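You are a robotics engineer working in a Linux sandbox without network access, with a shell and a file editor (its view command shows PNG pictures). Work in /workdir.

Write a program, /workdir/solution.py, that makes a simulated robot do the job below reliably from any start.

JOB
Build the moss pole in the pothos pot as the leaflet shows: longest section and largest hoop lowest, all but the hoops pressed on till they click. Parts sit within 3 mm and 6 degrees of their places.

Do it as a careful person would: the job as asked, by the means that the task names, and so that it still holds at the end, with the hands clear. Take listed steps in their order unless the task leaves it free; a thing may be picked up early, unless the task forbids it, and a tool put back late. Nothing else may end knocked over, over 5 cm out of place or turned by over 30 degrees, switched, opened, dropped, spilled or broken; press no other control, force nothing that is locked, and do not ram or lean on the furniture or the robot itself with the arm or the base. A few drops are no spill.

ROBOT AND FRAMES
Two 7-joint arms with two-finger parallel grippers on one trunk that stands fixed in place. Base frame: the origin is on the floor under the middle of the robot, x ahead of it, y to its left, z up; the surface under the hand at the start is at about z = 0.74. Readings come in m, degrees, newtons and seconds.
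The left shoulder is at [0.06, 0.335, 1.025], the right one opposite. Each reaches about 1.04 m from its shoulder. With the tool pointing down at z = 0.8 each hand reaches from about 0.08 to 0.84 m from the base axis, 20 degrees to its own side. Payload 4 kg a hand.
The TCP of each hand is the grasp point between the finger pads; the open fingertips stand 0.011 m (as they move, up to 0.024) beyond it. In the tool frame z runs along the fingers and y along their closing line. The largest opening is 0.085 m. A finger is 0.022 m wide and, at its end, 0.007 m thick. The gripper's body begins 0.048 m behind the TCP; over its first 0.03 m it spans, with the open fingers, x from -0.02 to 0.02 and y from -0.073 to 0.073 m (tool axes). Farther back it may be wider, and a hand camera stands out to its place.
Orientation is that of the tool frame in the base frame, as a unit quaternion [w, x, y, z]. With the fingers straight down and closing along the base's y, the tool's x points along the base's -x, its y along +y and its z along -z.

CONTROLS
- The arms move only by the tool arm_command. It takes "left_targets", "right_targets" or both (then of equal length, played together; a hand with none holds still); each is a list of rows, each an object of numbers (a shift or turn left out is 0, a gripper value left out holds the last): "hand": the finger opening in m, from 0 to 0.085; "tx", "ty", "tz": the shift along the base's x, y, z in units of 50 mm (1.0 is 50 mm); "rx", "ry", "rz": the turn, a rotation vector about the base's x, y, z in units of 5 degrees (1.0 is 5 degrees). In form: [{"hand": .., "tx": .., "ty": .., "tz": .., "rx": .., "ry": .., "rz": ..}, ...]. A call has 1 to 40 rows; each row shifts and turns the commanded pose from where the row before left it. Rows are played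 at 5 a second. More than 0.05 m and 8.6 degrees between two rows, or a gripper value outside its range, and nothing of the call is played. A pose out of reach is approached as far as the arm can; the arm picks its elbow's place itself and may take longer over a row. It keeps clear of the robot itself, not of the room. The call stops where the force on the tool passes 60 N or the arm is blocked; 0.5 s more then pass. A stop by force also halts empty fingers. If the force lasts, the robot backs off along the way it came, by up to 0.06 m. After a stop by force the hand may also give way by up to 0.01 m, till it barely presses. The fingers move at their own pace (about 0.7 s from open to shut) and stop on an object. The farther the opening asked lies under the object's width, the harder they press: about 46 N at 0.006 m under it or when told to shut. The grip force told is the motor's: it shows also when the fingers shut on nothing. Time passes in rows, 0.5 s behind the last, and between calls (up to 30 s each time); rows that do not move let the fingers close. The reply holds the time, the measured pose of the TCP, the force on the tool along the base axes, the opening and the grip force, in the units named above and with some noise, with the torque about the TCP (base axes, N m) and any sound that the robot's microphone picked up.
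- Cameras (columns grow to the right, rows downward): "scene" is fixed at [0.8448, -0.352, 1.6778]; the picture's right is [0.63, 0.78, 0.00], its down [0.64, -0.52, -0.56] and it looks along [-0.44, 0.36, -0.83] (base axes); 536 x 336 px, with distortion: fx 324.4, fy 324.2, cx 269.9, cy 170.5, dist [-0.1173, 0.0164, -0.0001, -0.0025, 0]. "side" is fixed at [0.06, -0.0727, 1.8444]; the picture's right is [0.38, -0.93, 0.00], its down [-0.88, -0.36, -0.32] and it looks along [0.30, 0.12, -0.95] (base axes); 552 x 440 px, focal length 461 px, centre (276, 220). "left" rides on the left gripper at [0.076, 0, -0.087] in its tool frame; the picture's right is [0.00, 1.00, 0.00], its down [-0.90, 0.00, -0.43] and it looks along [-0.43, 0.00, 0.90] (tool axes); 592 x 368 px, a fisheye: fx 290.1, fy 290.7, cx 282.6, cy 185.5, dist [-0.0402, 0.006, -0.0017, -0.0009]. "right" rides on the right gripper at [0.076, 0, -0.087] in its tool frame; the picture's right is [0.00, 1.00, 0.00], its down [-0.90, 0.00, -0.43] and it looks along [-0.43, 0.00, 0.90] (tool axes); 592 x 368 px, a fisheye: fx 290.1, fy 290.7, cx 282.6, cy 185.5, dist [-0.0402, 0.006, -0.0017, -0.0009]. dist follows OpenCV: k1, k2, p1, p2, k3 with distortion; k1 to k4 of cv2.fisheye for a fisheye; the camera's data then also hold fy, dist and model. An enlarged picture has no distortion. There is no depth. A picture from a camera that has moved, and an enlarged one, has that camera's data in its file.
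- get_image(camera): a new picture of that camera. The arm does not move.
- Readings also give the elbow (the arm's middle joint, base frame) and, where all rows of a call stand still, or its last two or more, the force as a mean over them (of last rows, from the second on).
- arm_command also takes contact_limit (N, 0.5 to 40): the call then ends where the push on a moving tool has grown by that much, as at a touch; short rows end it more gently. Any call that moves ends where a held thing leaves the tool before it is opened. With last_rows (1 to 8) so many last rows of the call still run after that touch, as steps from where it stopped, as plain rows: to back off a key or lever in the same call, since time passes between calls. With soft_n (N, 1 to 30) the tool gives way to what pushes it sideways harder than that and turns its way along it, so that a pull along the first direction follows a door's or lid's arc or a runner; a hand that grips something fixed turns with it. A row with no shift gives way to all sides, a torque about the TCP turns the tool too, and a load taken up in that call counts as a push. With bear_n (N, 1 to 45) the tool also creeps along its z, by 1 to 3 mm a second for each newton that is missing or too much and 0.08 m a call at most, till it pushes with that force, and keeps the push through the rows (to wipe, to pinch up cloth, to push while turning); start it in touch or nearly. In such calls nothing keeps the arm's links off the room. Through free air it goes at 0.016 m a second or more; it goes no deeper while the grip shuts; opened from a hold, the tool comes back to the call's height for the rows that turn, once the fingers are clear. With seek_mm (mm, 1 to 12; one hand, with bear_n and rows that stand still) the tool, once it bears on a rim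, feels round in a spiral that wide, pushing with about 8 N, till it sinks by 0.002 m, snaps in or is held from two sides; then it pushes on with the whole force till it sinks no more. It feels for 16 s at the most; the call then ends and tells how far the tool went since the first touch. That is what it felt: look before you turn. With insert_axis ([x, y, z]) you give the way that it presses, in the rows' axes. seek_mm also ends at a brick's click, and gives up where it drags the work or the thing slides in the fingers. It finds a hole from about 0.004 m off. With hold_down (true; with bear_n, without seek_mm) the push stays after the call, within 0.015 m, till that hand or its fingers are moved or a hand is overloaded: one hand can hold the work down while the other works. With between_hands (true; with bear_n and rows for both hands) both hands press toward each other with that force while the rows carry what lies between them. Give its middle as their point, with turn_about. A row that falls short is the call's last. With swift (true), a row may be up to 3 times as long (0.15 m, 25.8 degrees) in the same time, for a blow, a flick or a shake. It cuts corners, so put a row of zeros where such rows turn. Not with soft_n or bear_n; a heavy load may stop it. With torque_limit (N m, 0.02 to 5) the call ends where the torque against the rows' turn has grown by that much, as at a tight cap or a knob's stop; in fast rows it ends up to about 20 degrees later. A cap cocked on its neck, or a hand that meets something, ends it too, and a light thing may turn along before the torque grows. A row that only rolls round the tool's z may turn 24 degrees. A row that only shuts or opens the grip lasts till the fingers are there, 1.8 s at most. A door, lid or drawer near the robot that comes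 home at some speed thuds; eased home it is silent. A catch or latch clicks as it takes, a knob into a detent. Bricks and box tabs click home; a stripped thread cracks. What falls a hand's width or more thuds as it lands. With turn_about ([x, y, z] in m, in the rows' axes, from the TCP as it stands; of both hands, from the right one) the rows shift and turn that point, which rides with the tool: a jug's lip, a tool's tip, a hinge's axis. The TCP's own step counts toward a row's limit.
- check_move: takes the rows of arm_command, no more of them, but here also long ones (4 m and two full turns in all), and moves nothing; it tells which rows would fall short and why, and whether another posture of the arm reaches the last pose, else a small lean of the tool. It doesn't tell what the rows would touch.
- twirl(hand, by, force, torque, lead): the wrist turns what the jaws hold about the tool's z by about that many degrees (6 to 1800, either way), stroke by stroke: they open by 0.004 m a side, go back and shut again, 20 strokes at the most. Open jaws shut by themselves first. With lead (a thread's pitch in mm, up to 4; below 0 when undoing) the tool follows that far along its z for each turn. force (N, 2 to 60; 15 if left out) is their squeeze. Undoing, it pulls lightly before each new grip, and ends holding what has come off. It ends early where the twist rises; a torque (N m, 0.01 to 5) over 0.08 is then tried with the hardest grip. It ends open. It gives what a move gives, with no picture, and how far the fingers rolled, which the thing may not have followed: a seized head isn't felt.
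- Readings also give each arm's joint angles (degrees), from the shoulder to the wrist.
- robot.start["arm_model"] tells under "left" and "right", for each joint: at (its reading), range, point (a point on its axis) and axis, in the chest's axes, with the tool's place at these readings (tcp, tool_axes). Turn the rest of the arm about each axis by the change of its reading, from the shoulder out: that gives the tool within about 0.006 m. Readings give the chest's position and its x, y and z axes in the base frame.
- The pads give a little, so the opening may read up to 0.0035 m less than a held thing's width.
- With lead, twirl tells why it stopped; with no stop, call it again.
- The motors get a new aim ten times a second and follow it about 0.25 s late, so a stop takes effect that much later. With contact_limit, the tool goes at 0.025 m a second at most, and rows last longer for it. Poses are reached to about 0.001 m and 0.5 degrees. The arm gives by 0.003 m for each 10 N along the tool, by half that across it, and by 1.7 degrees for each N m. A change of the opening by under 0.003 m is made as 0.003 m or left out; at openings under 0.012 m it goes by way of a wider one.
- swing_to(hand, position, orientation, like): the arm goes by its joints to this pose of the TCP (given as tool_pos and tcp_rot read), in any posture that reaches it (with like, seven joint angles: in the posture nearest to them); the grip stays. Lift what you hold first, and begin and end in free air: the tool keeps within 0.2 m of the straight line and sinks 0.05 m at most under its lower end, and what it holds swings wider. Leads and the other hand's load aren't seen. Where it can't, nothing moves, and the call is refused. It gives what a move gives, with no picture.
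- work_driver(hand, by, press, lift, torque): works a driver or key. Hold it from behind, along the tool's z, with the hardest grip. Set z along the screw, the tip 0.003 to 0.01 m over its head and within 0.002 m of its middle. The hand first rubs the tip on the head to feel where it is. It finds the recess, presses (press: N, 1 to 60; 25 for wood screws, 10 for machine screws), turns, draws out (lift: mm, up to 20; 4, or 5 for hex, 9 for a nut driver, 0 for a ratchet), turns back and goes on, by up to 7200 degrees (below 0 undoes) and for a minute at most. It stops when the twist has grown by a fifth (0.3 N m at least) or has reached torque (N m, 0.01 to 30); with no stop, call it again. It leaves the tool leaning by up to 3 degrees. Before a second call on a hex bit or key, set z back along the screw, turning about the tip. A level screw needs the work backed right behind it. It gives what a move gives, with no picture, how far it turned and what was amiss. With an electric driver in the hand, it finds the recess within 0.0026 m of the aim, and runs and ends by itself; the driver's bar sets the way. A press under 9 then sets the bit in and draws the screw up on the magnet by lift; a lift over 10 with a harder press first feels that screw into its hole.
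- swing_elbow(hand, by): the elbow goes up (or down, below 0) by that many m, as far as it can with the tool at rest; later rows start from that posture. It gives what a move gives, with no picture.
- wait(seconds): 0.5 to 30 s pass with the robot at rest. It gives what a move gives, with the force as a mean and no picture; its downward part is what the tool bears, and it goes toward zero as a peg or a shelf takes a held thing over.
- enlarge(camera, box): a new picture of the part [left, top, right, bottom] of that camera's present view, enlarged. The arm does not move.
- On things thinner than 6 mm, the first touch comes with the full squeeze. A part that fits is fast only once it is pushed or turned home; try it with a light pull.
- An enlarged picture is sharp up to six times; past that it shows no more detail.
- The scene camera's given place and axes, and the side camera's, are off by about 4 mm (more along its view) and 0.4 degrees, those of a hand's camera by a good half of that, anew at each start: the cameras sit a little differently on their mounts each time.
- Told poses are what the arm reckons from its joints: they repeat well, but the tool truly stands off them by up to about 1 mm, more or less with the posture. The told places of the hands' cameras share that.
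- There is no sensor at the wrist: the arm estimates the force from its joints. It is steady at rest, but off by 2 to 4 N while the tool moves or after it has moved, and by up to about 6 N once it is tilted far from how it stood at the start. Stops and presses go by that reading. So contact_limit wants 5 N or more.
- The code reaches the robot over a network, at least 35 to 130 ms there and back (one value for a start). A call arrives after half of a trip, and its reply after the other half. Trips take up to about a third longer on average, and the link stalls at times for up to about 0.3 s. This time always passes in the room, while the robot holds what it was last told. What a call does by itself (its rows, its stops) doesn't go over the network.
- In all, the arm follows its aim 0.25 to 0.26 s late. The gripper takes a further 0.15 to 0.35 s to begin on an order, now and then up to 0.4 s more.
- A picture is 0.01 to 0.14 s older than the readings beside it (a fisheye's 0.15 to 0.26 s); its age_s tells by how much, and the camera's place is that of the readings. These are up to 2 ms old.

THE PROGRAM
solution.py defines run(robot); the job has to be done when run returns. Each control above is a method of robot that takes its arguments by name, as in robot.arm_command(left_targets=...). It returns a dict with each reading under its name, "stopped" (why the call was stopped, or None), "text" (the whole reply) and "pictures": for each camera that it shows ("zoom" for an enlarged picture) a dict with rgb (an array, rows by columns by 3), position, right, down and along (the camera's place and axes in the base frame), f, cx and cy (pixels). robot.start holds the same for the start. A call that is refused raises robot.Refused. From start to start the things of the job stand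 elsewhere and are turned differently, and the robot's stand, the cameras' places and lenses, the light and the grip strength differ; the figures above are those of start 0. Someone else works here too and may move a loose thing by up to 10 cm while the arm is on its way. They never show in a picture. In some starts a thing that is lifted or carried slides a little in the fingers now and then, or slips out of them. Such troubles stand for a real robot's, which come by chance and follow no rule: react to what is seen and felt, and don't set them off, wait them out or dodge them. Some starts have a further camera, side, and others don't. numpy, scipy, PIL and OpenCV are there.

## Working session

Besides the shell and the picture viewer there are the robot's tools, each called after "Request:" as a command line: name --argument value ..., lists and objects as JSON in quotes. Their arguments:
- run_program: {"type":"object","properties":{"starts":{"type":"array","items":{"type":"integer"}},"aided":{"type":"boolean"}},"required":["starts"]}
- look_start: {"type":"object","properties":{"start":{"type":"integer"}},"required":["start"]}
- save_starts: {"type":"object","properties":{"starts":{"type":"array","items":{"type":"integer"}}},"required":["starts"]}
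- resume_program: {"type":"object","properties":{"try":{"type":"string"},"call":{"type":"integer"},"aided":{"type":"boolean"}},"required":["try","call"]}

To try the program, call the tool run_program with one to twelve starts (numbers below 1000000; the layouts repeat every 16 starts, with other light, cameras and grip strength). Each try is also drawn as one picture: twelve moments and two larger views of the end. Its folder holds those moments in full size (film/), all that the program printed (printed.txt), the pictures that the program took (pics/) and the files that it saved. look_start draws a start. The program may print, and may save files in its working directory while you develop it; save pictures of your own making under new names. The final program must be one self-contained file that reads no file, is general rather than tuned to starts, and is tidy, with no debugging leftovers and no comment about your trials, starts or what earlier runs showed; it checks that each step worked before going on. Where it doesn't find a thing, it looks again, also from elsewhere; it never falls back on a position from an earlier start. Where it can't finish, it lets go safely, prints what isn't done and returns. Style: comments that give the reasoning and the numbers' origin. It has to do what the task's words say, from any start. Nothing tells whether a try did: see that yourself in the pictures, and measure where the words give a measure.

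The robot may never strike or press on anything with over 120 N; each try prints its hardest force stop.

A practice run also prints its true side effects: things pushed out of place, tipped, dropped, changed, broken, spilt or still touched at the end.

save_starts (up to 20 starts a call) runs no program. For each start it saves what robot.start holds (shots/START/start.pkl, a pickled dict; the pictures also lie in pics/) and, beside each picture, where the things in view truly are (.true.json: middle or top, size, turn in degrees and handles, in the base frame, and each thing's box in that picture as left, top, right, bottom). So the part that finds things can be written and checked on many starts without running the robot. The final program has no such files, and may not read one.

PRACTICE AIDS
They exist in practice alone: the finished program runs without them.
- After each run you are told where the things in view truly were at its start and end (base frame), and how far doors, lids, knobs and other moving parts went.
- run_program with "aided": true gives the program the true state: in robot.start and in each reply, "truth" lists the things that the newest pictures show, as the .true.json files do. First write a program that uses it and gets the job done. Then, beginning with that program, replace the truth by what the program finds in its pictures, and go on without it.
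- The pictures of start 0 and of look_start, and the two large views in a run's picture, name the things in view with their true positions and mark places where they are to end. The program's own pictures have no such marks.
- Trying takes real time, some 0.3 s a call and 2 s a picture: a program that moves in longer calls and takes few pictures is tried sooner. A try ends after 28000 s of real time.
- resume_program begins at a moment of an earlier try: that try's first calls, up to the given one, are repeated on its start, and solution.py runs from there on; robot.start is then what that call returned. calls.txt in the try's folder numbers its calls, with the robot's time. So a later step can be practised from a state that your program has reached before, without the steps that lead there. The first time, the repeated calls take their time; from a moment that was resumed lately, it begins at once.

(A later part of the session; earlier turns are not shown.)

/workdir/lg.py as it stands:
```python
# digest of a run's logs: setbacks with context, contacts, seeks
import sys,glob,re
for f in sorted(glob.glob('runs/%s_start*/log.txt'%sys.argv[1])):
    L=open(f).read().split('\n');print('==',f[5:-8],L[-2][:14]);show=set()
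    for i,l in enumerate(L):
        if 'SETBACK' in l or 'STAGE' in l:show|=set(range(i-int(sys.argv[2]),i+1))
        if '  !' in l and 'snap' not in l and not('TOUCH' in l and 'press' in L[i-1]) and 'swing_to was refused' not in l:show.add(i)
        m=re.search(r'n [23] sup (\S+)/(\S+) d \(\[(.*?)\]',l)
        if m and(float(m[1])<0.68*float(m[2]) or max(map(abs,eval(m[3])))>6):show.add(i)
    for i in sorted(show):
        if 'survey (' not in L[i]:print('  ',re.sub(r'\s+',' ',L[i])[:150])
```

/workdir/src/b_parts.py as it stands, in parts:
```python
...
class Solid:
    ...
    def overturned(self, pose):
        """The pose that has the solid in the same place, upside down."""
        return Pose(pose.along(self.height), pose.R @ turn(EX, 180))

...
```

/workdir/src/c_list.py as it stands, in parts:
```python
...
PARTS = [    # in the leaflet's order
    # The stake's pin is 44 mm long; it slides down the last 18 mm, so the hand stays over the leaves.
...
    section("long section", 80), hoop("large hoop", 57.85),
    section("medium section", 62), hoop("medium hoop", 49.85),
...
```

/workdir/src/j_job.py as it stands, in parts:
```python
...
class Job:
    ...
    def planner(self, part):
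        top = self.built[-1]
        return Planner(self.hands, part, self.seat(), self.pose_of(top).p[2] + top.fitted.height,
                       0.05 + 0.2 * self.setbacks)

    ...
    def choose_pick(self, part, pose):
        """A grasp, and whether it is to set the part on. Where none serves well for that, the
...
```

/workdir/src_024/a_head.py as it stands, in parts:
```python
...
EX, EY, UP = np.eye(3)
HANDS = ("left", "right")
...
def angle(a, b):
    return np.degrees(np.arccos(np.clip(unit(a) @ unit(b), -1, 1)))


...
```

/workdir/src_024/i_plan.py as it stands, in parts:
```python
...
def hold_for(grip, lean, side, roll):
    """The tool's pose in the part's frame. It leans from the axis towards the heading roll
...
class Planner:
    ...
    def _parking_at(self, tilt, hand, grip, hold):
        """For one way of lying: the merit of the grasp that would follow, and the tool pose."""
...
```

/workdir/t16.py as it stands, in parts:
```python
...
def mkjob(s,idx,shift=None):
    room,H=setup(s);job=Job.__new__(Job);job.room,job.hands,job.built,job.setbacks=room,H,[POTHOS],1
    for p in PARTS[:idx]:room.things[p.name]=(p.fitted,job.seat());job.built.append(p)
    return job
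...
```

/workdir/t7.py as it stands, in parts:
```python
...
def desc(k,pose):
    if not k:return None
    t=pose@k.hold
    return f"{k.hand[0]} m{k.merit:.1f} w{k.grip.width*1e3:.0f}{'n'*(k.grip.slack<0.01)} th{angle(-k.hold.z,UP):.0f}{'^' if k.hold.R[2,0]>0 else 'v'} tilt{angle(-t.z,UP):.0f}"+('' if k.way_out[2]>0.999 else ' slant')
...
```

```bash
cd /workdir; cat src/a_head* src/b_parts* src/c_list*; cat t7.py
```

```text
"""Build the moss pole in the pothos pot.

The hand cameras survey the table. Every part is a solid of revolution, so one contour
fit finds it on the table, in the fingers and on the pole. For each part a grasp is chosen
that serves both for picking it up and for setting it on; the part is lowered till it
seats, let go, and pressed with the fingertips till it clicks.

Lengths are in metres and angles in degrees unless a name or comment says otherwise.
"""
import itertools
from collections import namedtuple

import cv2
import numpy as np
from scipy import ndimage
from scipy.spatial import cKDTree
from scipy.spatial.transform import Rotation

MM = 0.001
EX, EY, UP = np.eye(3)
HANDS = ("left", "right")
TABLE_Z = 0.740             # from the task
BOARD_Z = TABLE_Z + 0.0085  # the boards under the parts are 8.5 mm thick


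class Setback(Exception):
    """A step did not work; the caller looks again and tries anew."""


# ---------------------------------------------------------------- geometry

def unit(v):
    v = np.asarray(v, float)
    return v / (np.linalg.norm(v, axis=-1, keepdims=True) + 1e-12)


def heading(degrees):
    a = np.radians(degrees)
    return np.stack([np.cos(a), np.sin(a), np.zeros_like(a)], -1)


def leaning(tilt, towards):
    """The unit vector that leans from upright by tilt towards a heading."""
    return UP * np.cos(np.radians(tilt)) + heading(towards) * np.sin(np.radians(tilt))


def angle(a, b):
    return np.degrees(np.arccos(np.clip(unit(a) @ unit(b), -1, 1)))


def turn(axis, degrees):
    return Rotation.from_rotvec(unit(axis) * np.radians(degrees)).as_matrix()


def turn_onto(a, b):
    """The least turn that takes direction a to direction b."""
    return turn(np.cross(a, b), angle(a, b))


def axes(z, x=None):
    """The frame with this z whose x comes nearest to the given one."""
    z = unit(z)
    if x is None:
        x = EX if abs(z[0]) < 0.9 else EY
    x = unit(x - z * (z @ x))
    return np.column_stack([x, np.cross(z, x), z])


def ramp(value, zero, one):
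    return np.clip((value - zero) / (one - zero), 0, 1)


def thinned(points, cell):
    """One point for each occupied cube of that size."""
    keys = np.floor(points / cell).astype(np.int64) @ [1 << 40, 1 << 20, 1]
    return points[np.unique(keys, return_index=True)[1]]


class Pose:
    """A place p and axes R. A part's p is the middle of its foot, its z points up the pole."""

    def __init__(self, p, R):
        self.p, self.R = np.array(p, float), np.array(R, float)

    @property
    def z(self):
        return self.R[:, 2]

    def __matmul__(self, other):
        return Pose(self.p + self.R @ other.p, self.R @ other.R)

    def inverse(self):
        return Pose(-self.p @ self.R, self.R.T)

    def outer(self, points):
        return np.asarray(points) @ self.R.T + self.p

    def inner(self, points):
        return (np.asarray(points) - self.p) @ self.R

    def shifted(self, by):
        return Pose(self.p + by, self.R)

    def along(self, distance):
        return self.p + self.z * distance


# ---------------------------------------------------------------- the parts

ANY, BLACK, COIR, GREEN, WHITE, YELLOW, TEAL = range(7)


class Solid:
    """A solid of revolution.

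    The outline lists corners (radius mm, height mm, colour of the face that follows) from
    the foot outwards, up and back to the axis. A hoop has a ring besides: (radius, height,
    radius of its tube) in mm.
    """
    CELL = 0.25 * MM

    def __init__(self, outline, ring=None):
        outline = np.array(outline, float)
        self.corners, self.colours = outline[:, :2] * MM, outline[:, 2].astype(int)
        self.ring = None if ring is None else np.array(ring) * MM
        self.height = self.corners[:, 1].max()
        self.radius = self.corners[:, 0].max() if ring is None else self.ring[0] + self.ring[2]
        cells = np.round(self.corners / self.CELL).astype(np.int32) + [0, 1]
        self.filled = np.zeros(cells.max(0)[::-1] + 2, np.uint8)
        cv2.fillPoly(self.filled, [cells], 1)
        self.filled = cv2.erode(self.filled, np.ones((5, 5)))    # so that no edge hides itself
        circles = self._circles(4 * MM)
        self.profile = cKDTree(circles)
        self.skin = np.concatenate([    # points all over the surface, 4 mm apart
            heading(np.linspace(0, 360, int(2 * np.pi * r / (4 * MM)) + 1, False)) * r + UP * z
            for r, z in circles])

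    def _circles(self, spacing):
        circles = []
        for a, b in zip(self.corners, self.corners[1:]):
            circles += list(np.linspace(a, b, int(np.linalg.norm(b - a) / spacing) + 1, False))
        if self.ring is not None:
            circles += [self.ring[:2] + side * self.ring[2]
                        for side in np.array([[1, 0], [0, 1], [-1, 0]])]
        return np.array(circles)

    def distance(self, points):
        """How far points of the solid's own frame lie from its surface, up to 3 cm."""
        flat = np.column_stack([np.hypot(points[:, 0], points[:, 1]), points[:, 2]])
        near = (flat[:, 0] < self.radius + 0.03) & (np.abs(flat[:, 1] - self.height / 2)
                                                    < self.height / 2 + 0.03)
        distance = np.full(len(points), 0.03)
        distance[near] = np.minimum(self.profile.query(flat[near])[0], 0.03)
        return distance

    def span(self, pose):
        """A few points that span the solid at a pose."""
        return pose.outer(self.skin[::11])

    def overturned(self, pose):
        """The pose that has the solid in the same place, upside down."""
        return Pose(pose.along(self.height), pose.R @ turn(EX, 180))

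    def hides(self, eye, points, skip=1.5 * MM):
        """Which points the solid covers, seen from the eye; all in the solid's own frame."""
        rays = unit(eye - points)
        steps = skip + np.linspace(0, 1, 48) ** 1.6 * np.linalg.norm(eye - points, axis=1).min()
        probes = points[:, None] + rays[:, None] * steps[:, None]
        column = np.hypot(probes[..., 0], probes[..., 1]) / self.CELL + 0.5
        row = probes[..., 2] / self.CELL + 1.5
        rows, columns = self.filled.shape
        return self.filled[np.clip(row, 0, rows - 1).astype(int),
                           np.clip(column, 0, columns - 1).astype(int)].any(1)

    def contour(self, eye, spacing):
        """The edges that show from the eye: points, their direction along the edge and
        across it (square to the view), and the colours behind and ahead of the edge."""
        found = []

        def add(points, along, across, behind, ahead):
            found.append([points, np.broadcast_to(along, points.shape),
                          np.broadcast_to(across, points.shape),
                          np.broadcast_to(behind, len(points)),
                          np.broadcast_to(ahead, len(points))])

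        def circle(r, z):
            count = int(np.clip(2 * np.pi * r / spacing, 12, 72))
            out = heading(np.linspace(0, 360, count, False))
            points, along = out * r + UP * z, np.cross(UP, out)
            return points, out, along, unit(np.cross(along, points - eye))

        runs = np.roll(self.corners, -1, 0) - self.corners
        for i, (r, z) in enumerate(self.corners):
            if r == 0:
                continue
            points, out, along, across = circle(r, z)
            sides = np.full((2, len(points)), ANY)
            for face, away in ((i - 1, -1), (i, 1)):
                dr, dz = runs[face]
                faces_eye = ((out * dz - UP * dr) * (eye - points)).sum(1) > 0
                ahead = ((out * dr + UP * dz) * away * across).sum(1) > 0
                sides[ahead[faces_eye].astype(int), faces_eye] = self.colours[face]
            keep = sides.any(0)
            add(points[keep], along[keep], across[keep], *sides[:, keep])
            # An outer wall also has two flanks, where the view grazes it.
            dr, dz = runs[i]
            cosine = (r + (eye[2] - z) * dr / max(dz, MM)) / (np.hypot(*eye[:2]) + 1e-9)
            if dz > 5 * MM and abs(cosine) < 1:
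                count = int(dz / spacing) + 1
                share = ((np.arange(count) + 0.5) / count)[:, None]
                for side in (-1, 1):
                    out = heading(np.degrees(np.arctan2(eye[1], eye[0]) + side * np.arccos(cosine)))
                    add(out * (r + dr * share) + UP * (z + dz * share), unit(out * dr + UP * dz),
                        unit(out * dz - UP * dr), self.colours[i], ANY)
        if self.ring is not None:
            points, out, along, across = circle(*self.ring[:2])
            for side in (-1, 1):
                add(points + side * across * self.ring[2], along, side * across, GREEN, ANY)
        found = [np.concatenate(column) for column in zip(*found)]
        seen = ~self.hides(eye, found[0])
        return [column[seen] for column in found]


# The sizes below were measured in enlarged pictures of the parts.

def section_solid(length):
    return Solid([(0, 32, ANY), (10.3, 32, ANY), (10.3, 0, BLACK), (20.8, 0, BLACK),
                  (21.2, 4, COIR), (22.9, 4.9, COIR), (22.9, length - 4.9, COIR),
                  (21.2, length - 4, BLACK), (20.8, length, BLACK), (8.9, length, BLACK),
                  (8.9, length + 28.5, BLACK), (7.5, length + 30, BLACK), (0, length + 30, BLACK)])


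HUB = [(9.6, 0, GREEN), (18, 0, GREEN), (18, 14, GREEN), (9.5, 14, GREEN)]
HUB_ON_SPIGOT = [(0, 0, GREEN), (18, 0, GREEN), (18, 14, GREEN), (8.9, 14, BLACK),
                 (8.9, 28.5, BLACK), (7.5, 30, BLACK), (0, 30, BLACK)]
STAKE_PIN = [(0, 0, BLACK), (4.3, 0, BLACK), (5.9, 1.7, BLACK), (5.9, 44, BLACK)]
STAKE_HEAD = [(22, 44, BLACK), (22.9, 45, BLACK), (22.9, 53, BLACK), (22, 53.9, BLACK),
              (8.9, 53.9, BLACK), (8.9, 67.8, BLACK), (7.5, 69.2, BLACK), (0, 69.2, BLACK)]
CUP = Solid([(0, 17, ANY), (10.3, 17, ANY), (10.3, 0, WHITE), (18, 0, WHITE), (18, 16, WHITE),
             (24.45, 20, WHITE), (24.45, 52, WHITE), (21.45, 52, WHITE), (21.4, 21.3, WHITE),
             (0, 21.3, WHITE)])
LID = Solid([(0, 10, YELLOW), (24.8, 10, YELLOW), (24.8, 0, YELLOW), (27.9, 0, YELLOW),
             (27.95, 12, YELLOW), (25.5, 15, YELLOW), (0, 15, YELLOW)])
POT = Solid([(0, 0, ANY), (55, 0, TEAL), (73.2, 86, TEAL), (69.1, 86, TEAL), (67.6, 75.4, ANY),
             (11, 75.4, BLACK), (11, 85.5, BLACK), (7.7, 85.5, BLACK), (6.4, 83.8, ANY),
             (6.4, 40, ANY), (0, 40, ANY)])

# A place to hold a part: the height on it of the pads' lowest corner, its width there, the
# leans of the tool from the part's axis that keep the fingers off the rest of it, and by how
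# much the fingers open wider. The better grips are listed first.
Grip = namedtuple("Grip", "low width leans slack", defaults=[0.014])
UP_TO_LEVEL = (0, 15, 30, 40, 50, 60, 70, 80, 90)
PAST_LEVEL = UP_TO_LEVEL + (105, 120)
FROM_THE_FOOT = (135, 150, 165, 180)

# solid, fitted: its shape when loose, and what shows of it on the pole.
# tilts: how it may lie, also across a board's edge; rests: how it may be laid on flat ground.
# support: the share of its outline that a right fit usually finds; wrong fits get a third.
# seat: the height on it at which the next part's foot ends.
# press: the height on it at which the shut fingertips press it home; None for a hoop.
# short: how far above its seat it may be let go.
Part = namedtuple("Part", "name solid fitted tilts rests support grips seat press short", defaults=[0])


def section(name, length):
    solid = section_solid(length)
    grips = [Grip((length + 4.5) * MM, 0.018, UP_TO_LEVEL), Grip((length - 26) * MM, 0.045, PAST_LEVEL),
             Grip((length + 10) * MM, 0.018, UP_TO_LEVEL, 6 * MM), Grip(6 * MM, 0.045, PAST_LEVEL[6:], 8 * MM)]
    return Part(name, solid, solid, (90, 0), (90,), 0.55, grips, length * MM, solid.height)


def hoop(name, radius):
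    ring = (radius, 2.6, 2.4)
    grips = [Grip(2.5 * MM, 0.036, (0, 12, 24)), Grip(5 * MM, 0.036, (0, 12, 24))]
    return Part(name, Solid(HUB, ring), Solid(HUB_ON_SPIGOT, ring), (0, 14), (0,), 0.7, grips,
                0.014, None)


# Fingers stay 4 mm off the shoulder under a spigot: touched there, a lying part shoots away.
STAKE_GRIPS = [Grip(0.058, 0.018, UP_TO_LEVEL), Grip(0.039, 0.045, PAST_LEVEL + FROM_THE_FOOT[:2]),
               Grip(0.058, 0.018, UP_TO_LEVEL, 6 * MM), Grip(7 * MM, 0.012, PAST_LEVEL[-3:] + FROM_THE_FOOT)]
STAKE_TILTS = (68.5, 90, 133)    # on its pin, on its collar's rim, on its spigot
# The last grip of the cup and of the lid is for when it lies upside down.
CUP_GRIPS = [Grip(0.026, 0.0485, PAST_LEVEL), Grip(0.017, 0.0485, (120, 135, 150))]
LID_GRIPS = [Grip(3 * MM, 0.056, (0, 12, 20, 28)), Grip(3 * MM, 0.056, (40, 55)),
             Grip(-0.0195, 0.056, (120, 150))]
POTHOS = Part("pot", POT, POT, (0,), (), 0.3, [], 0.0421, None)
PARTS = [    # in the leaflet's order
    # The stake's pin is 44 mm long; it slides down the last 18 mm, so the hand stays over the leaves.
    Part("stake", Solid(STAKE_PIN + STAKE_HEAD), Solid([(0, 44, BLACK)] + STAKE_HEAD), STAKE_TILTS,
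         STAKE_TILTS, 0.6, STAKE_GRIPS, 0.0539, 0.0692, 0.018),
    section("long section", 80), hoop("large hoop", 57.85),
    section("medium section", 62), hoop("medium hoop", 49.85),
    section("short section", 44), hoop("small hoop", 41.85),
    # The cup is pressed on its floor: open fingers on its rim would fold at about 18 N.
    Part("cup", CUP, CUP, (0, 75, 90, 180), (0, 90), 0.7, CUP_GRIPS, 0.042, 0.0213),
    # An overturned lid is stood at 60 degrees and let go: from there it falls on its foot.
    Part("lid", LID, LID, (0, 15, 180), (0, 60, 180), 0.7, LID_GRIPS, 0.015, 0.015)]
# offline: survey -> room -> plans for every part
from t2 import *
import functools
TN={'pot':'potted pothos','stake':'black stake','long section':'long coir section','medium section':'medium coir section','short section':'short coir section','cup':'white drip cup','lid':'yellow lid'}
def room_for(s):
    f=f'v/room{s}.pkl'
    if os.path.exists(f): return pickle.load(open(f,'rb'))
    P,T,F=pics(s,want=lambda t:t=='survey')
    PL={h:[Plan(p) for t,hh,p in P if hh==h] for h in HANDS};G=Ground(PL['left']+PL['right'])
    found=spot_all(G,[p for t,h,p in P],[POTHOS]+PARTS,{});G.colours=None
    P2=pics(s,want=lambda t:t!='survey')[0];poses={}
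    for part in [POTHOS]+PARTS:
        V=[p for t,h,p in P2 if t==TN.get(part.name,part.name)];pose=found[part.name].pose
        if V:
            q=find(part.solid,pose,V,part.support,part is POTHOS)
            if q is None: print('lost',part.name)
            else: pose=q
            if part.solid.ring is not None: pose=along_spokes(part.solid,pose,V)
        e=np.linalg.norm(pose.along(part.solid.height/2)-T[TN.get(part.name,part.name)]['centre'])
        if e>0.003 and part is not POTHOS:print(s,part.name,'off',e)
        poses[part.name]=(pose.p,pose.R)
    things={p.name:(p.solid,found[p.name].pose) for p in [POTHOS]+PARTS}
    r=(G.__dict__,poses,clutter_points(PL,G,things));pickle.dump(r,open(f,'wb'));return r
class Rb: pass
def setup(s):
    g,poses,cl=room_for(s);room=Room();room.ground=Ground.__new__(Ground);room.ground.__dict__=g;room.wall=room.ground.wall;room.clutter=cl
    room.things={p.name:(p.solid,Pose(*poses[p.name])) for p in [POTHOS]+PARTS}
    room.surveyed=max(0.92,*(np.hypot(*p.p[:2])+0.1 for _,p in room.things.values()))
    rb=Rb();rb.start=pickle.load(open(f'shots/{s}/start.pkl','rb'));return room,Hands(rb,room)
def desc(k,pose):
    if not k:return None
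    t=pose@k.hold
    return f"{k.hand[0]} m{k.merit:.1f} w{k.grip.width*1e3:.0f}{'n'*(k.grip.slack<0.01)} th{angle(-k.hold.z,UP):.0f}{'^' if k.hold.R[2,0]>0 else 'v'} tilt{angle(-t.z,UP):.0f}"+('' if k.way_out[2]>0.999 else ' slant')
if __name__=='__main__':
  for s in map(int,sys.argv[1:]):
    room,H=setup(s);below=POTHOS;o=[];t0=time.time()
    for part in PARTS:
        sol,bp=room.things[below.name];seat=Pose(bp.along(below.seat),np.eye(3));pose=room.things[part.name][1]
        pl=Planner(H,part,seat,bp.p[2]+sol.height,0.05);k=pl.pick(pose);d=desc(k,pose)
        if not k:
            k=pl.pick(pose,False);d='STAGE '+str(desc(k,pose))
            if k:
                t=pl.parking(k.hand,k.grip,k.hold)
                if t is None:d+=' NOPARK'
                else:q=t@k.hold.inverse();d+=' -> '+str(desc(pl.pick(q),q))
        room.things[part.name]=(part.fitted,seat);below=part
        pr=part.press is None or pl.pressing(seat)
        if not pr:d+=' NOPRESS'
        o.append(part.name[:3]+' '+d)
    print(s,'%.0fs'%(time.time()-t0),' | '.join(o),flush=True)
```

```bash
cd /workdir; cat src/g_room* src/h_hands* src/d_body*
```

```text
# ---------------------------------------------------------------- what is in the way

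CORNERS = np.array(list(itertools.product((0, 3), (1, 4), (2, 5))))


class Room:
    """The table, the wall on its right, the things of the job and all else that stands about."""
    TALL = 1.02    # what lies beyond the survey counts as standing as tall as the leaflet

    def __init__(self):
        self.things = {}                  # name: (solid, pose)
        self.clutter = np.zeros((0, 3))
        self.ground = None
        self.surveyed = 0.92              # how far from the robot's axis the survey is trusted
        self.wall = (-EY, 0.46)           # till it is seen: just beyond the right shoulder's sweep

    def floor(self, points):
        """The height of table or board under the points; before the survey, that of the leaves."""
        if self.ground is None:
            return np.where(points[:, 0] < 0.8, 0.9, np.inf)
        near = np.where(self.ground.at(self.ground.near_board, points), BOARD_Z, TABLE_Z)
        return np.where(np.hypot(points[:, 0], points[:, 1]) < self.surveyed, near, self.TALL)

    def points(self, without=None, cell=4 * MM):
        skins = [pose.outer(solid.skin) for name, (solid, pose) in self.things.items()
                 if name != without]
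        return thinned(np.concatenate([self.clutter, *skins]), cell)

    def hand_gap(self, tool, opening, points, load=None):
        """The least clearance of the hand and its load, up to 3 cm. The pads may come 4 mm
        nearer to the table than to other things, since flat parts are taken close above it."""
        boxes = np.vstack([finger_boxes(opening), WRIST_BOXES])
        local = tool.inner(points)
        near = ((local > [-0.085, -0.105, -0.39]) & (local < [0.13, 0.105, 0.055])).all(1)
        inset = boxes[:, :6] + boxes[:, 6:] * [1, 1, 1, -1, -1, -1]
        corners = tool.outer(inset[:, CORNERS].reshape(-1, 3))
        rounding = np.repeat(boxes[:, 6], len(CORNERS))
        gaps = [0.03, box_distance(local[near], boxes),
                (corners[:, 2] - rounding - self.floor(corners) + 4 * MM * (rounding == 0)).min(),
                (self.wall[1] - corners @ self.wall[0] - rounding).min()]
        if load is not None:
            solid, grip = load
            held = tool @ grip
            skin = held.outer(solid.skin[::7])
            gaps += [solid.distance(held.inner(points)).min(initial=1),
                     (skin[:, 2] - self.floor(skin)).min(),
                     (self.wall[1] - skin @ self.wall[0]).min()]
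        return min(gaps)

# ---------------------------------------------------------------- moving and looking

TOUCH = 8.0    # N; the force reading is off by up to 4 N while the tool moves


class Hands:
    """Both arms: their readings, moves that keep clear of the room, and their cameras."""
    REST = {"left": Pose([0.32, 0.50, 1.12], axes(-UP, heading(25))),
            "right": Pose([0.35, -0.33, 1.12], axes(-UP, EX))}

    def __init__(self, robot, room):
        self.robot, self.room, self.state = robot, room, robot.start
        self.arms = {hand: Arm(hand, self.state["chest position"]) for hand in HANDS}
        self.lens = {hand: self.state["pictures"][hand] for hand in HANDS}
        self.grey = {hand: table_grey([self.lens[hand]["rgb"]]) for hand in HANDS}
        self.mount_error = {hand: np.zeros(3) for hand in HANDS}
        self.load = {hand: None for hand in HANDS}
        self.bodies = {hand: self._rest_of_robot(hand) for hand in HANDS}
        self.clicks = 0
        self.rng = np.random.default_rng(0)

    def call(self, control, **arguments):
        try:
            reply = getattr(self.robot, control)(**arguments)
        except self.robot.Refused as refusal:
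            raise Setback("%s was refused: %s" % (control, refusal)) from None
        if "left_tool_pos" in reply:
            self.state = reply
        self.clicks += str(reply.get("heard", "")).count("snap")
        return reply

    def tool(self, hand):
        w, x, y, z = self.state[hand + "_tcp_rot"]
        return Pose(self.state[hand + "_tool_pos"], Rotation.from_quat([x, y, z, w]).as_matrix())

    def joints(self, hand):
        return np.array(self.state[hand + "_joint angles"], float)

    def opening(self, hand):
        return min(self.state[hand + "_width"], FULL_OPENING)

    def force(self, hand):
        return np.array(self.state[hand + "_force"], float)

    # ---- clearance

    def _rest_of_robot(self, hand, other_joints=None):
        """Centre lines of the other arm (at rest, unless its joints are given), of the two
        pedestals and of the camera mast."""
        other = other_hand(hand)
        arm = self.arms[other]
        tool, elbow, wrist = arm.forward(arm.posture(self.REST[other]) if other_joints is None
                                         else other_joints)
        own = self.arms[hand].shoulder
        lines = [(arm.shoulder, elbow), (elbow, wrist), (wrist, tool.p),
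                 (tool.outer([0, -0.03, -0.06]), tool.outer([0, 0.03, -0.06])),
                 (tool.outer([0, 0, -0.12]), tool.outer([0.05, 0, -0.12])),
                 (arm.shoulder, arm.shoulder - UP * 0.3), (own, own - UP * 0.3),
                 (UP * 0.75, UP * 1.6)]
        return np.concatenate([np.linspace(a, b, int(np.linalg.norm(b - a) / 0.04) + 2)
                               for a, b in lines])

    def arm_gap(self, hand, joints, points, body=None):
        """The clearance of the arm's links from the room and from the rest of the robot,
        less 15 mm: the arm picks its elbow's place itself."""
        tool, elbow, wrist = self.arms[hand].forward(joints)
        body = self.bodies[hand] if body is None else body
        normal, distance = self.room.wall
        links = min(distance - normal @ elbow, elbow[2] - 1.0,
                    segment_distance(points[points[:, 2] > wrist[2] - 0.15], elbow, wrist)
                    .min(initial=1),
                    segment_distance(body, elbow, wrist).min() - Arm.RADIUS) - Arm.RADIUS
        boxes = np.vstack([finger_boxes(FULL_OPENING), WRIST_BOXES])
        return min(links, box_distance(tool.inner(body), boxes) - Arm.RADIUS) - 0.015

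    def ease(self, hand, path, points, opening, load=None, gap=0.012):
        """How easily the hand passes through these poses: 1 with the wanted gap all round
        and 20 degrees to spare at each joint, 0 or less if it touches or cannot reach."""
        arm, least, before = self.arms[hand], 1.0, None
        for tool in path:
            joints = arm.posture(tool)
            if joints is None or (before is not None and np.abs(joints - before).max() > 45):
                return 0.0
            before = joints
            least = min(least, arm.spare(joints) / 20,
                        self.room.hand_gap(tool, opening, points, load) / gap)
            if least <= 0:
                return 0.0
        return min(least, self.arm_gap(hand, before, points) / gap)

    # ---- moves

    def glide(self, hand, goal, step=0.025, opening=None, **options):
        """Go straight, by step for each row. Returns why the move was stopped, or None."""
        tool = self.tool(hand)
        shift = goal.p - tool.p
        twist = Rotation.from_matrix(goal.R @ tool.R.T).as_rotvec(degrees=True)
        count = int(np.clip(max(np.linalg.norm(shift) / step, np.linalg.norm(twist) / 5), 0, 39)) + 1
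        row = dict(zip(("tx", "ty", "tz", "rx", "ry", "rz"),
                       (np.r_[shift / 0.05, twist / 5] / count).tolist()))
        if opening is not None:
            row["hand"] = float(opening)
        return self.call("arm_command", **{hand + "_targets": [row] * count}, **options)["stopped"]

    def settle(self, hand, goal):
        """Go straight, feeling for what may be in the way, and make up for the millimetre
        that the arm's friction leaves over."""
        start = self.tool(hand)
        for _ in range(4):
            stopped = self.glide(hand, goal, contact_limit=TOUCH + 2)
            miss = np.linalg.norm(self.tool(hand).p - goal.p)
            if stopped or miss > 4 * MM:
                self.glide(hand, start, 0.01)
                raise Setback("the %s hand met something" % hand)
            if miss < 0.3 * MM:
                return

    def set_opening(self, hand, opening):
        self.call("arm_command", **{hand + "_targets": [{"hand": float(opening)}]})

    def _route(self, hand, goal):
        """Joint postures that lead to the goal's, with clear straight lines between them."""
        arm, start = self.arms[hand], self.joints(hand)
        points = self.room.points(cell=8 * MM)
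        body = self._rest_of_robot(hand, self.joints(other_hand(hand)))

        def clearance(joints):
            tool = arm.forward(joints)[0]
            return tool, min(self.room.hand_gap(tool, self.opening(hand), points, self.load[hand]),
                             self.arm_gap(hand, joints, points, body))

        ends = [clearance(start), clearance(goal)]

        def is_clear(stops, gap_wanted):
            path = np.concatenate([np.linspace(a, b, int(np.abs(b - a).max() / 2.5) + 2)[1:]
                                   for a, b in zip(stops, stops[1:])])
            for joints in self.rng.permutation(path):
                tool, gap = clearance(joints)
                # Close to an end that has less room than wanted, less will do.
                least = min(gap_wanted, *(g - 4 * MM + 0.1 * np.linalg.norm(tool.p - end.p)
                                          for end, g in ends))
                if gap < least or tool.z[2] > 0.3:
                    return False
            return True

        def length(stops):
            return np.linalg.norm(np.diff(stops, axis=0) * [3, 4, 2, 3, 1, 2, 1], axis=1).sum()

        def lifted(end, by):
            """Above an end of the way, and drawn in towards the shoulder to stay in reach."""
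            inwards = (arm.shoulder - end.p) * [1, 1, 0]
            postures = (arm.posture(end.shifted(UP * by + inwards * share)) for share in (0, 0.1, 0.2))
            return [joints for joints in postures if joints is not None][:1]

        def detours(vias, scatter):
            shares = np.sort(self.rng.random((250, vias, 1)), axis=1)
            noise = self.rng.normal(size=(250, vias, 7)) * scatter * [1, 1, 0, 1, 1, 1, 1]
            middles = np.clip(start + shares * (goal - start) + noise, arm.LOW + 6, arm.HIGH - 6)
            return sorted(([start, *middle, goal] for middle in middles), key=length)

        routes = [[start, goal]] + [[start, *lifted(ends[0][0], by), *lifted(ends[1][0], by), goal]
                                    for by in (0.05, 0.12, 0.2)]
        for gap_wanted in (0.03, 0.015):
            wider = (detours(*kind) for kind in ((1, 15), (2, 15), (1, 35), (2, 35), (3, 25)))
            for stops in itertools.chain(routes, itertools.chain.from_iterable(wider)):
                if is_clear(stops, gap_wanted):
                    return stops
        raise Setback("no clear way for the %s arm" % hand)

    def travel(self, hand, goal):
        """Swing to a pose in free air, in legs short enough to stay on the checked route."""
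        arm = self.arms[hand]
        posture = arm.posture(goal)
        if posture is None:
            raise Setback("out of the %s arm's reach" % hand)
        if np.abs(posture - self.joints(hand)).max() < 0.5:
            return
        stops = self._route(hand, posture)
        for a, b in zip(stops, stops[1:]):
            legs = int(np.abs((b - a) / [45, 35, 60, 45, 70, 45, 100]).max()) + 1
            ends = np.linspace(a, b, legs + 1)
            for start, end in zip(ends, ends[1:]):
                stopped = self._swing(hand, start, end)
                if stopped:
                    raise Setback("the %s arm was %s" % (hand, stopped))

    def _swing(self, hand, start, end):
        """One leg. If the arm's own planner declines it, short straight moves follow it."""
        arm = self.arms[hand]
        pose = arm.forward(end)[0]
        x, y, z, w = Rotation.from_matrix(pose.R).as_quat().tolist()
        try:
            return self.call("swing_to", hand=hand, position=pose.p.tolist(),
                             orientation=[w, x, y, z], like=end.tolist())["stopped"]
        except Setback:
            for joints in np.linspace(start, end, 5)[1:]:
                pose = arm.forward(joints)[0]
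                stopped = self.glide(hand, pose)
                if stopped or np.linalg.norm(self.tool(hand).p - pose.p) > 0.01:
                    return stopped or "held back by its own limits"
        return None

    def rest(self, hand):
        self.travel(hand, self.REST[hand])

    # ---- pictures

    def view(self, hand, tool):
        """What the hand's camera would have in view with the tool at that pose."""
        camera = tool @ Pose(CAMERA_AT + self.mount_error[hand], CAMERA_AXES)
        return Picture(self.lens[hand], camera, tool, self.opening(hand), self.load[hand], self.grey[hand])

    def photo(self, hand, subject=None):
        """The whole view, or one enlarged to hold the subject's points."""
        self.call("wait", seconds=0.5)    # the arm lags 0.25 s and a picture is as old again
        view = self.view(hand, self.tool(hand))
        if subject is None:
            lens = self.call("get_image", camera=hand)["pictures"][hand]
        else:
            pixels = np.clip(view.pixels(subject), 0, view.size)
            middle = (pixels.min(0) + pixels.max(0)) / 2
            half = np.clip(np.ptp(pixels, axis=0).max() * 0.55 + 14, 50, 180)
            box = np.r_[np.maximum(middle - half, 0), np.minimum(middle + half, view.size)]
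            lens = self.call("enlarge", camera=hand, box=box.astype(int).tolist())["pictures"]["zoom"]
        return self.develop(hand, lens, view)

    def develop(self, hand, lens, view):
        """A camera's picture, corrected for its colour cast and its seat on the mount."""
        camera = Pose(lens["position"] + view.tool.R @ self.mount_error[hand],
                      np.column_stack([lens["right"], lens["down"], lens["along"]]))
        return Picture(lens, camera, view.tool, view.opening, view.load, self.grey[hand])

    def calibrate(self, hand, views, pad_views):
        """Take the camera's grey from views of the table, and its seat from the open pads."""
        self.grey[hand] = table_grey([view.lens["rgb"] for view in views])
        pads = [self.develop(hand, view.lens, view).in_hand() for view in pad_views]
        for view in pads:
            view.opening = None    # the fingers are the subject here, not in the way
        self.mount_error[hand] -= fit(OpenPads, pads[0].tool, pads, 6 * MM, 4 * MM, 0.01).pose.p

    def vantages(self, hand, R, name, solid, pose, nearest):
        """How well (0 to 1) the solid shows to a tool with these axes, and up to three poses
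        that show it from different sides. With equal axes, the camera's errors shift all
        views alike."""
        points = self.room.points(cell=6 * MM)
        blockers = cKDTree(self.room.points(without=name))
        middle, options = pose.along(solid.height * 0.7), []
        for distance, right, up in itertools.product(
                nearest + np.array([0, 0.05, 0.11]), (-0.55, -0.28, 0, 0.28, 0.55), (-0.1, 0.15, 0.4)):
            way = unit(R @ CAMERA_AXES @ [right, -up, 1])
            eye = middle - way * distance
            tool = Pose(eye - R @ CAMERA_AT, R)
            if way[2] > -0.25:    # spigots and sockets show only from above
                continue
            if self.ease(hand, [tool], points, self.opening(hand), self.load[hand], 0.03) < 0.5:
                continue
            marks = pose.outer(solid.contour(pose.inner(eye), 0.01)[0][::2])
            rays = marks[:, None] + unit(eye - marks)[:, None] * np.arange(0.012, 0.15, 5 * MM)[:, None]
            blocked = (blockers.query(rays, distance_upper_bound=4 * MM)[0] < 1).any(1)
            options.append(((self.view(hand, tool).shows(marks) & ~blocked).mean(), distance, way, tool))
        chosen, shown = [], 0.0

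        def news(option):
            """What a view adds to the chosen ones; it is wholly new from 25 degrees aside."""
            return option[0] * min([25] + [angle(option[2], other[2]) for other in chosen]) / 25

        while options and len(chosen) < 3:
            best = max(options, key=lambda option: news(option) / np.sqrt(option[1]))
            if news(best) < 0.1:
                break
            shown += news(best) / 3
            chosen.append(best)
        return shown, [option[3] for option in chosen]


def other_hand(hand):
    return HANDS[1 - HANDS.index(hand)]


def tool_for_camera(place, along, outward):
    """The tool pose that puts the camera at a place, looking along a direction, with the top
    of its picture outward."""
    camera = Pose(place, axes(along, np.cross(along, outward)))
    return camera @ Pose(CAMERA_AT, CAMERA_AXES).inverse()


# ---------------------------------------------------------------- the robot's shape

FULL_OPENING = 0.085
CAMERA_AT = np.array([0.076, 0.0, -0.087])     # in the tool frame, from the task
CAMERA_AXES = axes([-0.43, 0.0, 0.903], EY)    # right, down, along


def tip_reach(opening):
    """How far the fingertips stand beyond the TCP: 11 mm open, 24 mm shut, on a 57 mm link."""
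    return 0.011 + 0.057 * (np.sqrt(1 - ((opening - 0.011) / 0.114) ** 2) - 0.76)


def finger_boxes(opening):
    """Fingers and palm as boxes (low corner, high corner, rounding) in the tool frame."""
    half, tip = opening / 2 / MM, tip_reach(opening) / MM
    finger = np.array([
        [-11, half, tip - 38, 11, half + 8, tip, 0],                     # pad
        [-7.5, half, tip - 45, 7.5, half + 15, tip - 6.5, 0],            # its backing
        [-15, half + 2, tip - 55, 15, half + 30, tip - 42, 4],           # knuckle
        [-20, max(half - 4, 0), tip - 72, 20, half + 33, tip - 48, 4],   # links
        [-20, 0, -95, 20, 70, tip - 72, 4]])
    twin = finger[:, [0, 4, 2, 3, 1, 5, 6]] * [1, -1, 1, 1, -1, 1, 1]
    return np.vstack([finger, twin, [-20, -38, -80, 20, 38, -48, 2]]) * MM


WRIST_BOXES = MM * np.array([
    [-40, -40, -180, 40, 40, -70, 25],     # gripper's base
    [-53, -25, -123, -20, 25, -77, 3],     # box on its back
    [62, -18, -116, 99, 18, -78, 4],       # camera
    [30, -15, -130, 85, 15, -98, 4],       # its bracket
    [0, -47, -185, 75, 47, -120, 15],      # wrist module
    [-47, -47, -356, 47, 47, -130, 40]])   # wrist


def box_distance(points, boxes):
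    """The least distance of the points from the boxes; below zero inside one."""
    if not len(points):
        return np.inf
    middle, half = (boxes[:, :3] + boxes[:, 3:6]) / 2, (boxes[:, 3:6] - boxes[:, :3]) / 2
    over = np.abs(points[:, None] - middle) - (half - boxes[:, 6:])
    outside = np.sqrt(np.square(np.maximum(over, 0)).sum(2))
    return (outside + np.minimum(over.max(2), 0) - boxes[:, 6]).min()


def segment_distance(points, a, b):
    share = np.clip((points - a) @ (b - a) / ((b - a) @ (b - a)), 0, 1)
    return np.linalg.norm(points - a - share[:, None] * (b - a), axis=1)


def about_z(a):
    return np.array([[np.cos(a), -np.sin(a), 0], [np.sin(a), np.cos(a), 0], [0, 0, 1]])


def about_y(a):
    return np.array([[np.cos(a), 0, np.sin(a)], [0, 1, 0], [-np.sin(a), 0, np.cos(a)]])


class Arm:
    """Kinematics of one arm, with the lengths and ranges of robot.start["arm_model"]."""
    UPPER, FORE, HAND = 0.4208, 0.3143, 0.3093
    LOW = np.array([-175, -126, -175, 2, -175, -117, -175])
    HIGH = np.array([175, 126, 175, 145, 175, 117, 175])
    TOOL_AT_ZERO = np.diag([-1.0, -1.0, 1.0])
    RADIUS = 0.05

    def __init__(self, hand, chest):
        side = 1 if hand == "left" else -1
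        self.shoulder = np.asarray(chest) + [0.06, 0.33 * side, 0]
        self.sign = np.array([-side, 1, side, 1, side, 1, side])

    def forward(self, joints):
        """The tool's pose and the places of elbow and wrist."""
        a = np.radians(joints) * self.sign
        upper = about_z(a[0]) @ about_y(a[1])
        fore = upper @ about_z(a[2]) @ about_y(a[3])
        tool = fore @ about_z(a[4]) @ about_y(a[5]) @ about_z(a[6]) @ self.TOOL_AT_ZERO
        elbow = self.shoulder + self.UPPER * upper[:, 2]
        wrist = elbow + self.FORE * fore[:, 2]
        return Pose(wrist + self.HAND * tool[:, 2], tool), elbow, wrist

    def spare(self, joints):
        """Degrees to the nearest end stop. A nearly straight elbow has little reach in
        hand, so its bend counts a third."""
        return min((joints - self.LOW).min(), (self.HIGH - joints).min(), joints[3] / 3)

    def posture(self, tool):
        """Joint angles for the pose with the elbow up, clear of table and wall; or None."""
        d = tool.along(-self.HAND) - self.shoulder
        reach = np.linalg.norm(d)
        cosine = (reach ** 2 - self.UPPER ** 2 - self.FORE ** 2) / (2 * self.UPPER * self.FORE)
        if abs(cosine) > 1:
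            return None
        bend, swivel = np.arccos(cosine), np.arctan2(d[1], d[0])
        lift = np.arccos(d[2] / reach) - np.arctan2(self.FORE * np.sin(bend),
                                                    self.UPPER + self.FORE * cosine)
        m = (about_z(swivel) @ about_y(lift + bend)).T @ tool.R @ self.TOOL_AT_ZERO
        for way in (1, -1):
            joints = self.sign * np.degrees([
                swivel, lift, 0, bend, np.arctan2(way * m[1, 2], way * m[0, 2]),
                way * np.arccos(np.clip(m[2, 2], -1, 1)),
                np.arctan2(way * m[2, 1], -way * m[2, 0])])
            if abs(joints[4]) < 125 and self.spare(joints) > 3:
                return joints
        return None
```

```bash
cd /workdir; cat > t24.py <<'EOF'
from t16 import *
for s in map(int,sys.argv[1:]):
    job=mkjob(s,8);part=PARTS[8];room=job.room;pose=room.things[part.name][1]
    q=part.solid.overturned(pose);room.things[part.name]=(part.solid,q)
    t0=time.time();k,direct=job.choose_pick(part,q)
    print(s,desc(k,q),direct,'%.0fs'%(time.time()-t0))
    pl=job.planner(part)
    for tilt in (0,50,60,70,90,180):
        t0=time.time();m,t=pl._parking_at(tilt,k.hand,k.grip,k.hold)
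        print('  ',tilt,round(m,2),None if t is None else 'tooltilt %.0f'%angle(-t.z,UP),'%.0fs'%(time.time()-t0),flush=True)
EOF
python3 t24.py 9 0 3
```

```text
9 r m-1.2 w56 th150^ tilt30 False 1s
   0 -inf None 4s
   50 -inf None 6s
   60 -inf None 6s
   70 -inf None 6s
   90 -0.26 tooltilt 60 1s
   180 -9 tooltilt 30 15s
0 r m-0.6 w56 th120^ tilt45 False 1s
   0 -inf None 6s
   50 -0.3 tooltilt 70 2s
   60 -0.27 tooltilt 60 2s
   70 -0.24 tooltilt 50 10s
   90 -0.63 tooltilt 30 11s
   180 -inf None 13s
3 r m-1.1 w56 th150^ tilt29 False 1s
   0 -inf None 8s
   50 -inf None 11s
   60 -inf None 12s
   70 -inf None 9s
   90 -0.36 tooltilt 60 11s
   180 -9 tooltilt 30 5s
```

```bash
cd /workdir; cat > t24.py <<'EOF'
from t16 import *
for s in map(int,sys.argv[1:]):
    job=mkjob(s,8);part=PARTS[8];room=job.room;pose=room.things[part.name][1]
    q=part.solid.overturned(pose);room.things[part.name]=(part.solid,q)
    print(s,np.round(q.p,3),angle(q.z,UP))
    pl=job.planner(part);grip=part.grips[2]
    for hand in HANDS:
      for lean in (120,):
       for side in (1,-1):
        hold=hold_for(grip,lean,side,0)
        o=[]
        for tilt in (50,60,66):
            t0=time.time();m,t=pl._parking_at(tilt,hand,grip,hold)
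            o.append('%d: %.2f %s'%(tilt,m,None if t is None else 'tt%.0f'%angle(-t.z,UP)))
        print('  ',hand,lean,side,o,flush=True)
EOF
python3 t24.py 9 3; python3 lg.py 031 1 2>/dev/null | head -60
```

```text
9 [ 0.38 -0.28  0.76] 179.60810007870276
   left 120 1 ['50: -0.29 tt70', '60: -0.26 tt60', '66: -0.28 tt54']
   left 120 -1 ['50: -inf None', '60: -inf None', '66: -inf None']
   right 120 1 ['50: -0.15 tt70', '60: -0.21 tt60', '66: -0.12 tt54']
   right 120 -1 ['50: -inf None', '60: -inf None', '66: -inf None']
3 [ 0.35 -0.47  0.76] 179.0173229335725
   left 120 1 ['50: -0.12 tt70', '60: -0.19 tt60', '66: -0.27 tt54']
   left 120 -1 ['50: -inf None', '60: -inf None', '66: -inf None']
   right 120 1 ['50: -inf None', '60: -0.18 tt60', '66: -0.23 tt54']
   right 120 -1 ['50: -inf None', '60: -inf None', '66: -inf None']
== 031_start25 2892.2 #1319 <
    466.2 #117 < inspect [587.7, 317.0, 771.2] tilt 89.9
    466.2 #117 < choose_pick STAGE left m0.2 w18 slack14 th90^ tilt0 exit0
    503.7 #135 ! arm_command row 22 (left hand): TOUCH None [('left', [0.5, -0.2, 1.0], 0.0176)]
   1544.5 #820 find F59 n 3 sup 0.87/0.70 d ([-0.6, -1.1, 7.1], 8.7) 1.00
   1544.5 #820 < inspect [419.5, -213.2, 762.9] tilt 178.9
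   1544.5 #820 < choose_pick STAGE right m-0.7 w56 slack14 th120v tilt59 exit45
   1609.7 #838 ! arm_command row 22 (right hand): TOUCH None [('right', [2.2, 2.9, -0.1], 0.056)]
   1643.5 #856 < inspect [364.5, 222.7, 757.2] tilt 177.7
   1643.5 #856 < choose_pick STAGE right m-0.8 w56 slack14 th120v tilt58 exit0
   1674.8 #869 last F62 sup 0.25 [-1.4, 0.7, 0.1]
   1674.8 #869 SETBACK the lid is no longer where it was
   1799.6 #959 < inspect [364.5, 222.3, 754.5] tilt 178.2
   1799.6 #959 < choose_pick STAGE right m-1.1 w56 slack14 th120v tilt62 exit0
   1886.3 #985 ! arm_command row 22 (right hand): TOUCH None [('right', [3.8, 3.6, 0.0], 0.0552)]
   1915.5 #1001 < inspect [506.7, -66.0, 763.1] tilt 179.8
   1915.5 #1001 < choose_pick STAGE right m-0.6 w56 slack14 th120v tilt60 exit0
   1982.1 #1018 ! arm_command row 22 (right hand): TOUCH None [('right', [1.4, 2.1, 0.6], 0.0552)]
   2017.3 #1035 < inspect [454.2, -48.5, 762.7] tilt 179.2
   2017.3 #1035 < choose_pick STAGE left m-0.7 w56 slack14 th120v tilt59 exit0
   2093.8 #1056 ! arm_command row 22 (left hand): TOUCH None [('left', [1.1, -7.7, -1.5], 0.0557)]
   2136.9 #1074 < inspect [452.6, -46.8, 762.7] tilt 179.5
   2136.9 #1074 < choose_pick STAGE right m-0.6 w56 slack14 th120v tilt60 exit0
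   2224.7 #1096 ! arm_command row 22 (right hand): TOUCH None [('right', [-0.3, 2.0, 0.3], 0.0552)]
   2266.8 #1113 < inspect [417.3, -46.0, 763.1] tilt 178.5
   2266.8 #1113 < choose_pick STAGE left m-0.6 w56 slack14 th120v tilt59 exit0
   2337.7 #1131 ! arm_command row 22 (left hand): TOUCH None [('left', [-1.3, -4.3, -1.3], 0.0552)]
   2378.4 #1148 < inspect [524.0, -82.4, 763.0] tilt 179.7
   2378.4 #1148 < choose_pick STAGE right m-0.6 w56 slack14 th120v tilt60 exit60
   2482.3 #1185 < inspect [507.7, -83.6, 762.7] tilt 179.7
   2482.3 #1185 < choose_pick STAGE right m-0.7 w56 slack14 th120v tilt60 exit0
   2558.8 #1206 ! arm_command row 22 (right hand): TOUCH None [('right', [2.7, 3.3, 0.8], 0.0552)]
   2595.8 #1223 < inspect [453.0, -48.3, 762.9] tilt 179.4
   2595.8 #1223 < choose_pick STAGE right m-0.5 w56 slack14 th120v tilt60 exit0
   2657.9 #1239 ! arm_command row 22 (right hand): TOUCH None [('right', [-0.4, 2.5, -0.2], 0.0552)]
   2700.5 #1258 < inspect [399.5, -48.2, 763.1] tilt 178.2
   2700.5 #1258 < choose_pick STAGE right m-0.6 w56 slack14 th120v tilt60 exit0
   2763.0 #1278 ! arm_command row 22 (right hand): TOUCH None [('right', [0.3, 0.6, 1.5], 0.0552)]
   2805.1 #1295 < inspect [453.1, -47.3, 762.5] tilt 179.6
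   2805.1 #1295 < choose_pick STAGE right m-0.6 w56 slack14 th120v tilt60 exit0
   2889.3 #1317 ! arm_command row 22 (right hand): TOUCH None [('right', [-0.3, 1.1, 0.8], 0.0552)]
```

```bash
cd /workdir; ls -d runs/* tries/* 2>/dev/null | head -5; ls; cat lg.py | head -40
```

```text
runs/002_start0
runs/003_start0
runs/004_start0
runs/005_start0
runs/006_start0
base.py
dat.py
dbg.py
dev.py
ed.py
exp1.py
exp10.py
exp11.py
exp12.py
exp2.py
exp3.py
exp4.py
exp5.py
exp6.py
exp7.py
exp8.py
exp9.py
fv.py
hlp.py
kin.py
last.sh
lg.py
lst.py
mk.sh
mont.py
pics
res.py
runs
shots
slides.py
solution.py
src
src_017
src_024
start0
sv.py
t1.py
t10.py
t11.py
t12.py
t13.py
t14.py
t15.py
t16.py
t17.py
t18.py
t19.py
t2.py
t20.py
t21.py
t22.py
t23.py
t24.py
t3.py
t4.py
t5.py
t6.py
t7.py
t8.py
t9.py
top.py
v
# digest of a run's logs: setbacks with context, contacts, seeks
import sys,glob,re
for f in sorted(glob.glob('runs/%s_start*/log.txt'%sys.argv[1])):
    L=open(f).read().split('\n');print('==',f[5:-8],L[-2][:14]);show=set()
    for i,l in enumerate(L):
        if 'SETBACK' in l or 'STAGE' in l:show|=set(range(i-int(sys.argv[2]),i+1))
        if '  !' in l and 'snap' not in l and not('TOUCH' in l and 'press' in L[i-1]) and 'swing_to was refused' not in l:show.add(i)
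        m=re.search(r'n [23] sup (\S+)/(\S+) d \(\[(.*?)\]',l)
        if m and(float(m[1])<0.68*float(m[2]) or max(map(abs,eval(m[3])))>6):show.add(i)
    for i in sorted(show):
        if 'survey (' not in L[i]:print('  ',re.sub(r'\s+',' ',L[i])[:150])
```

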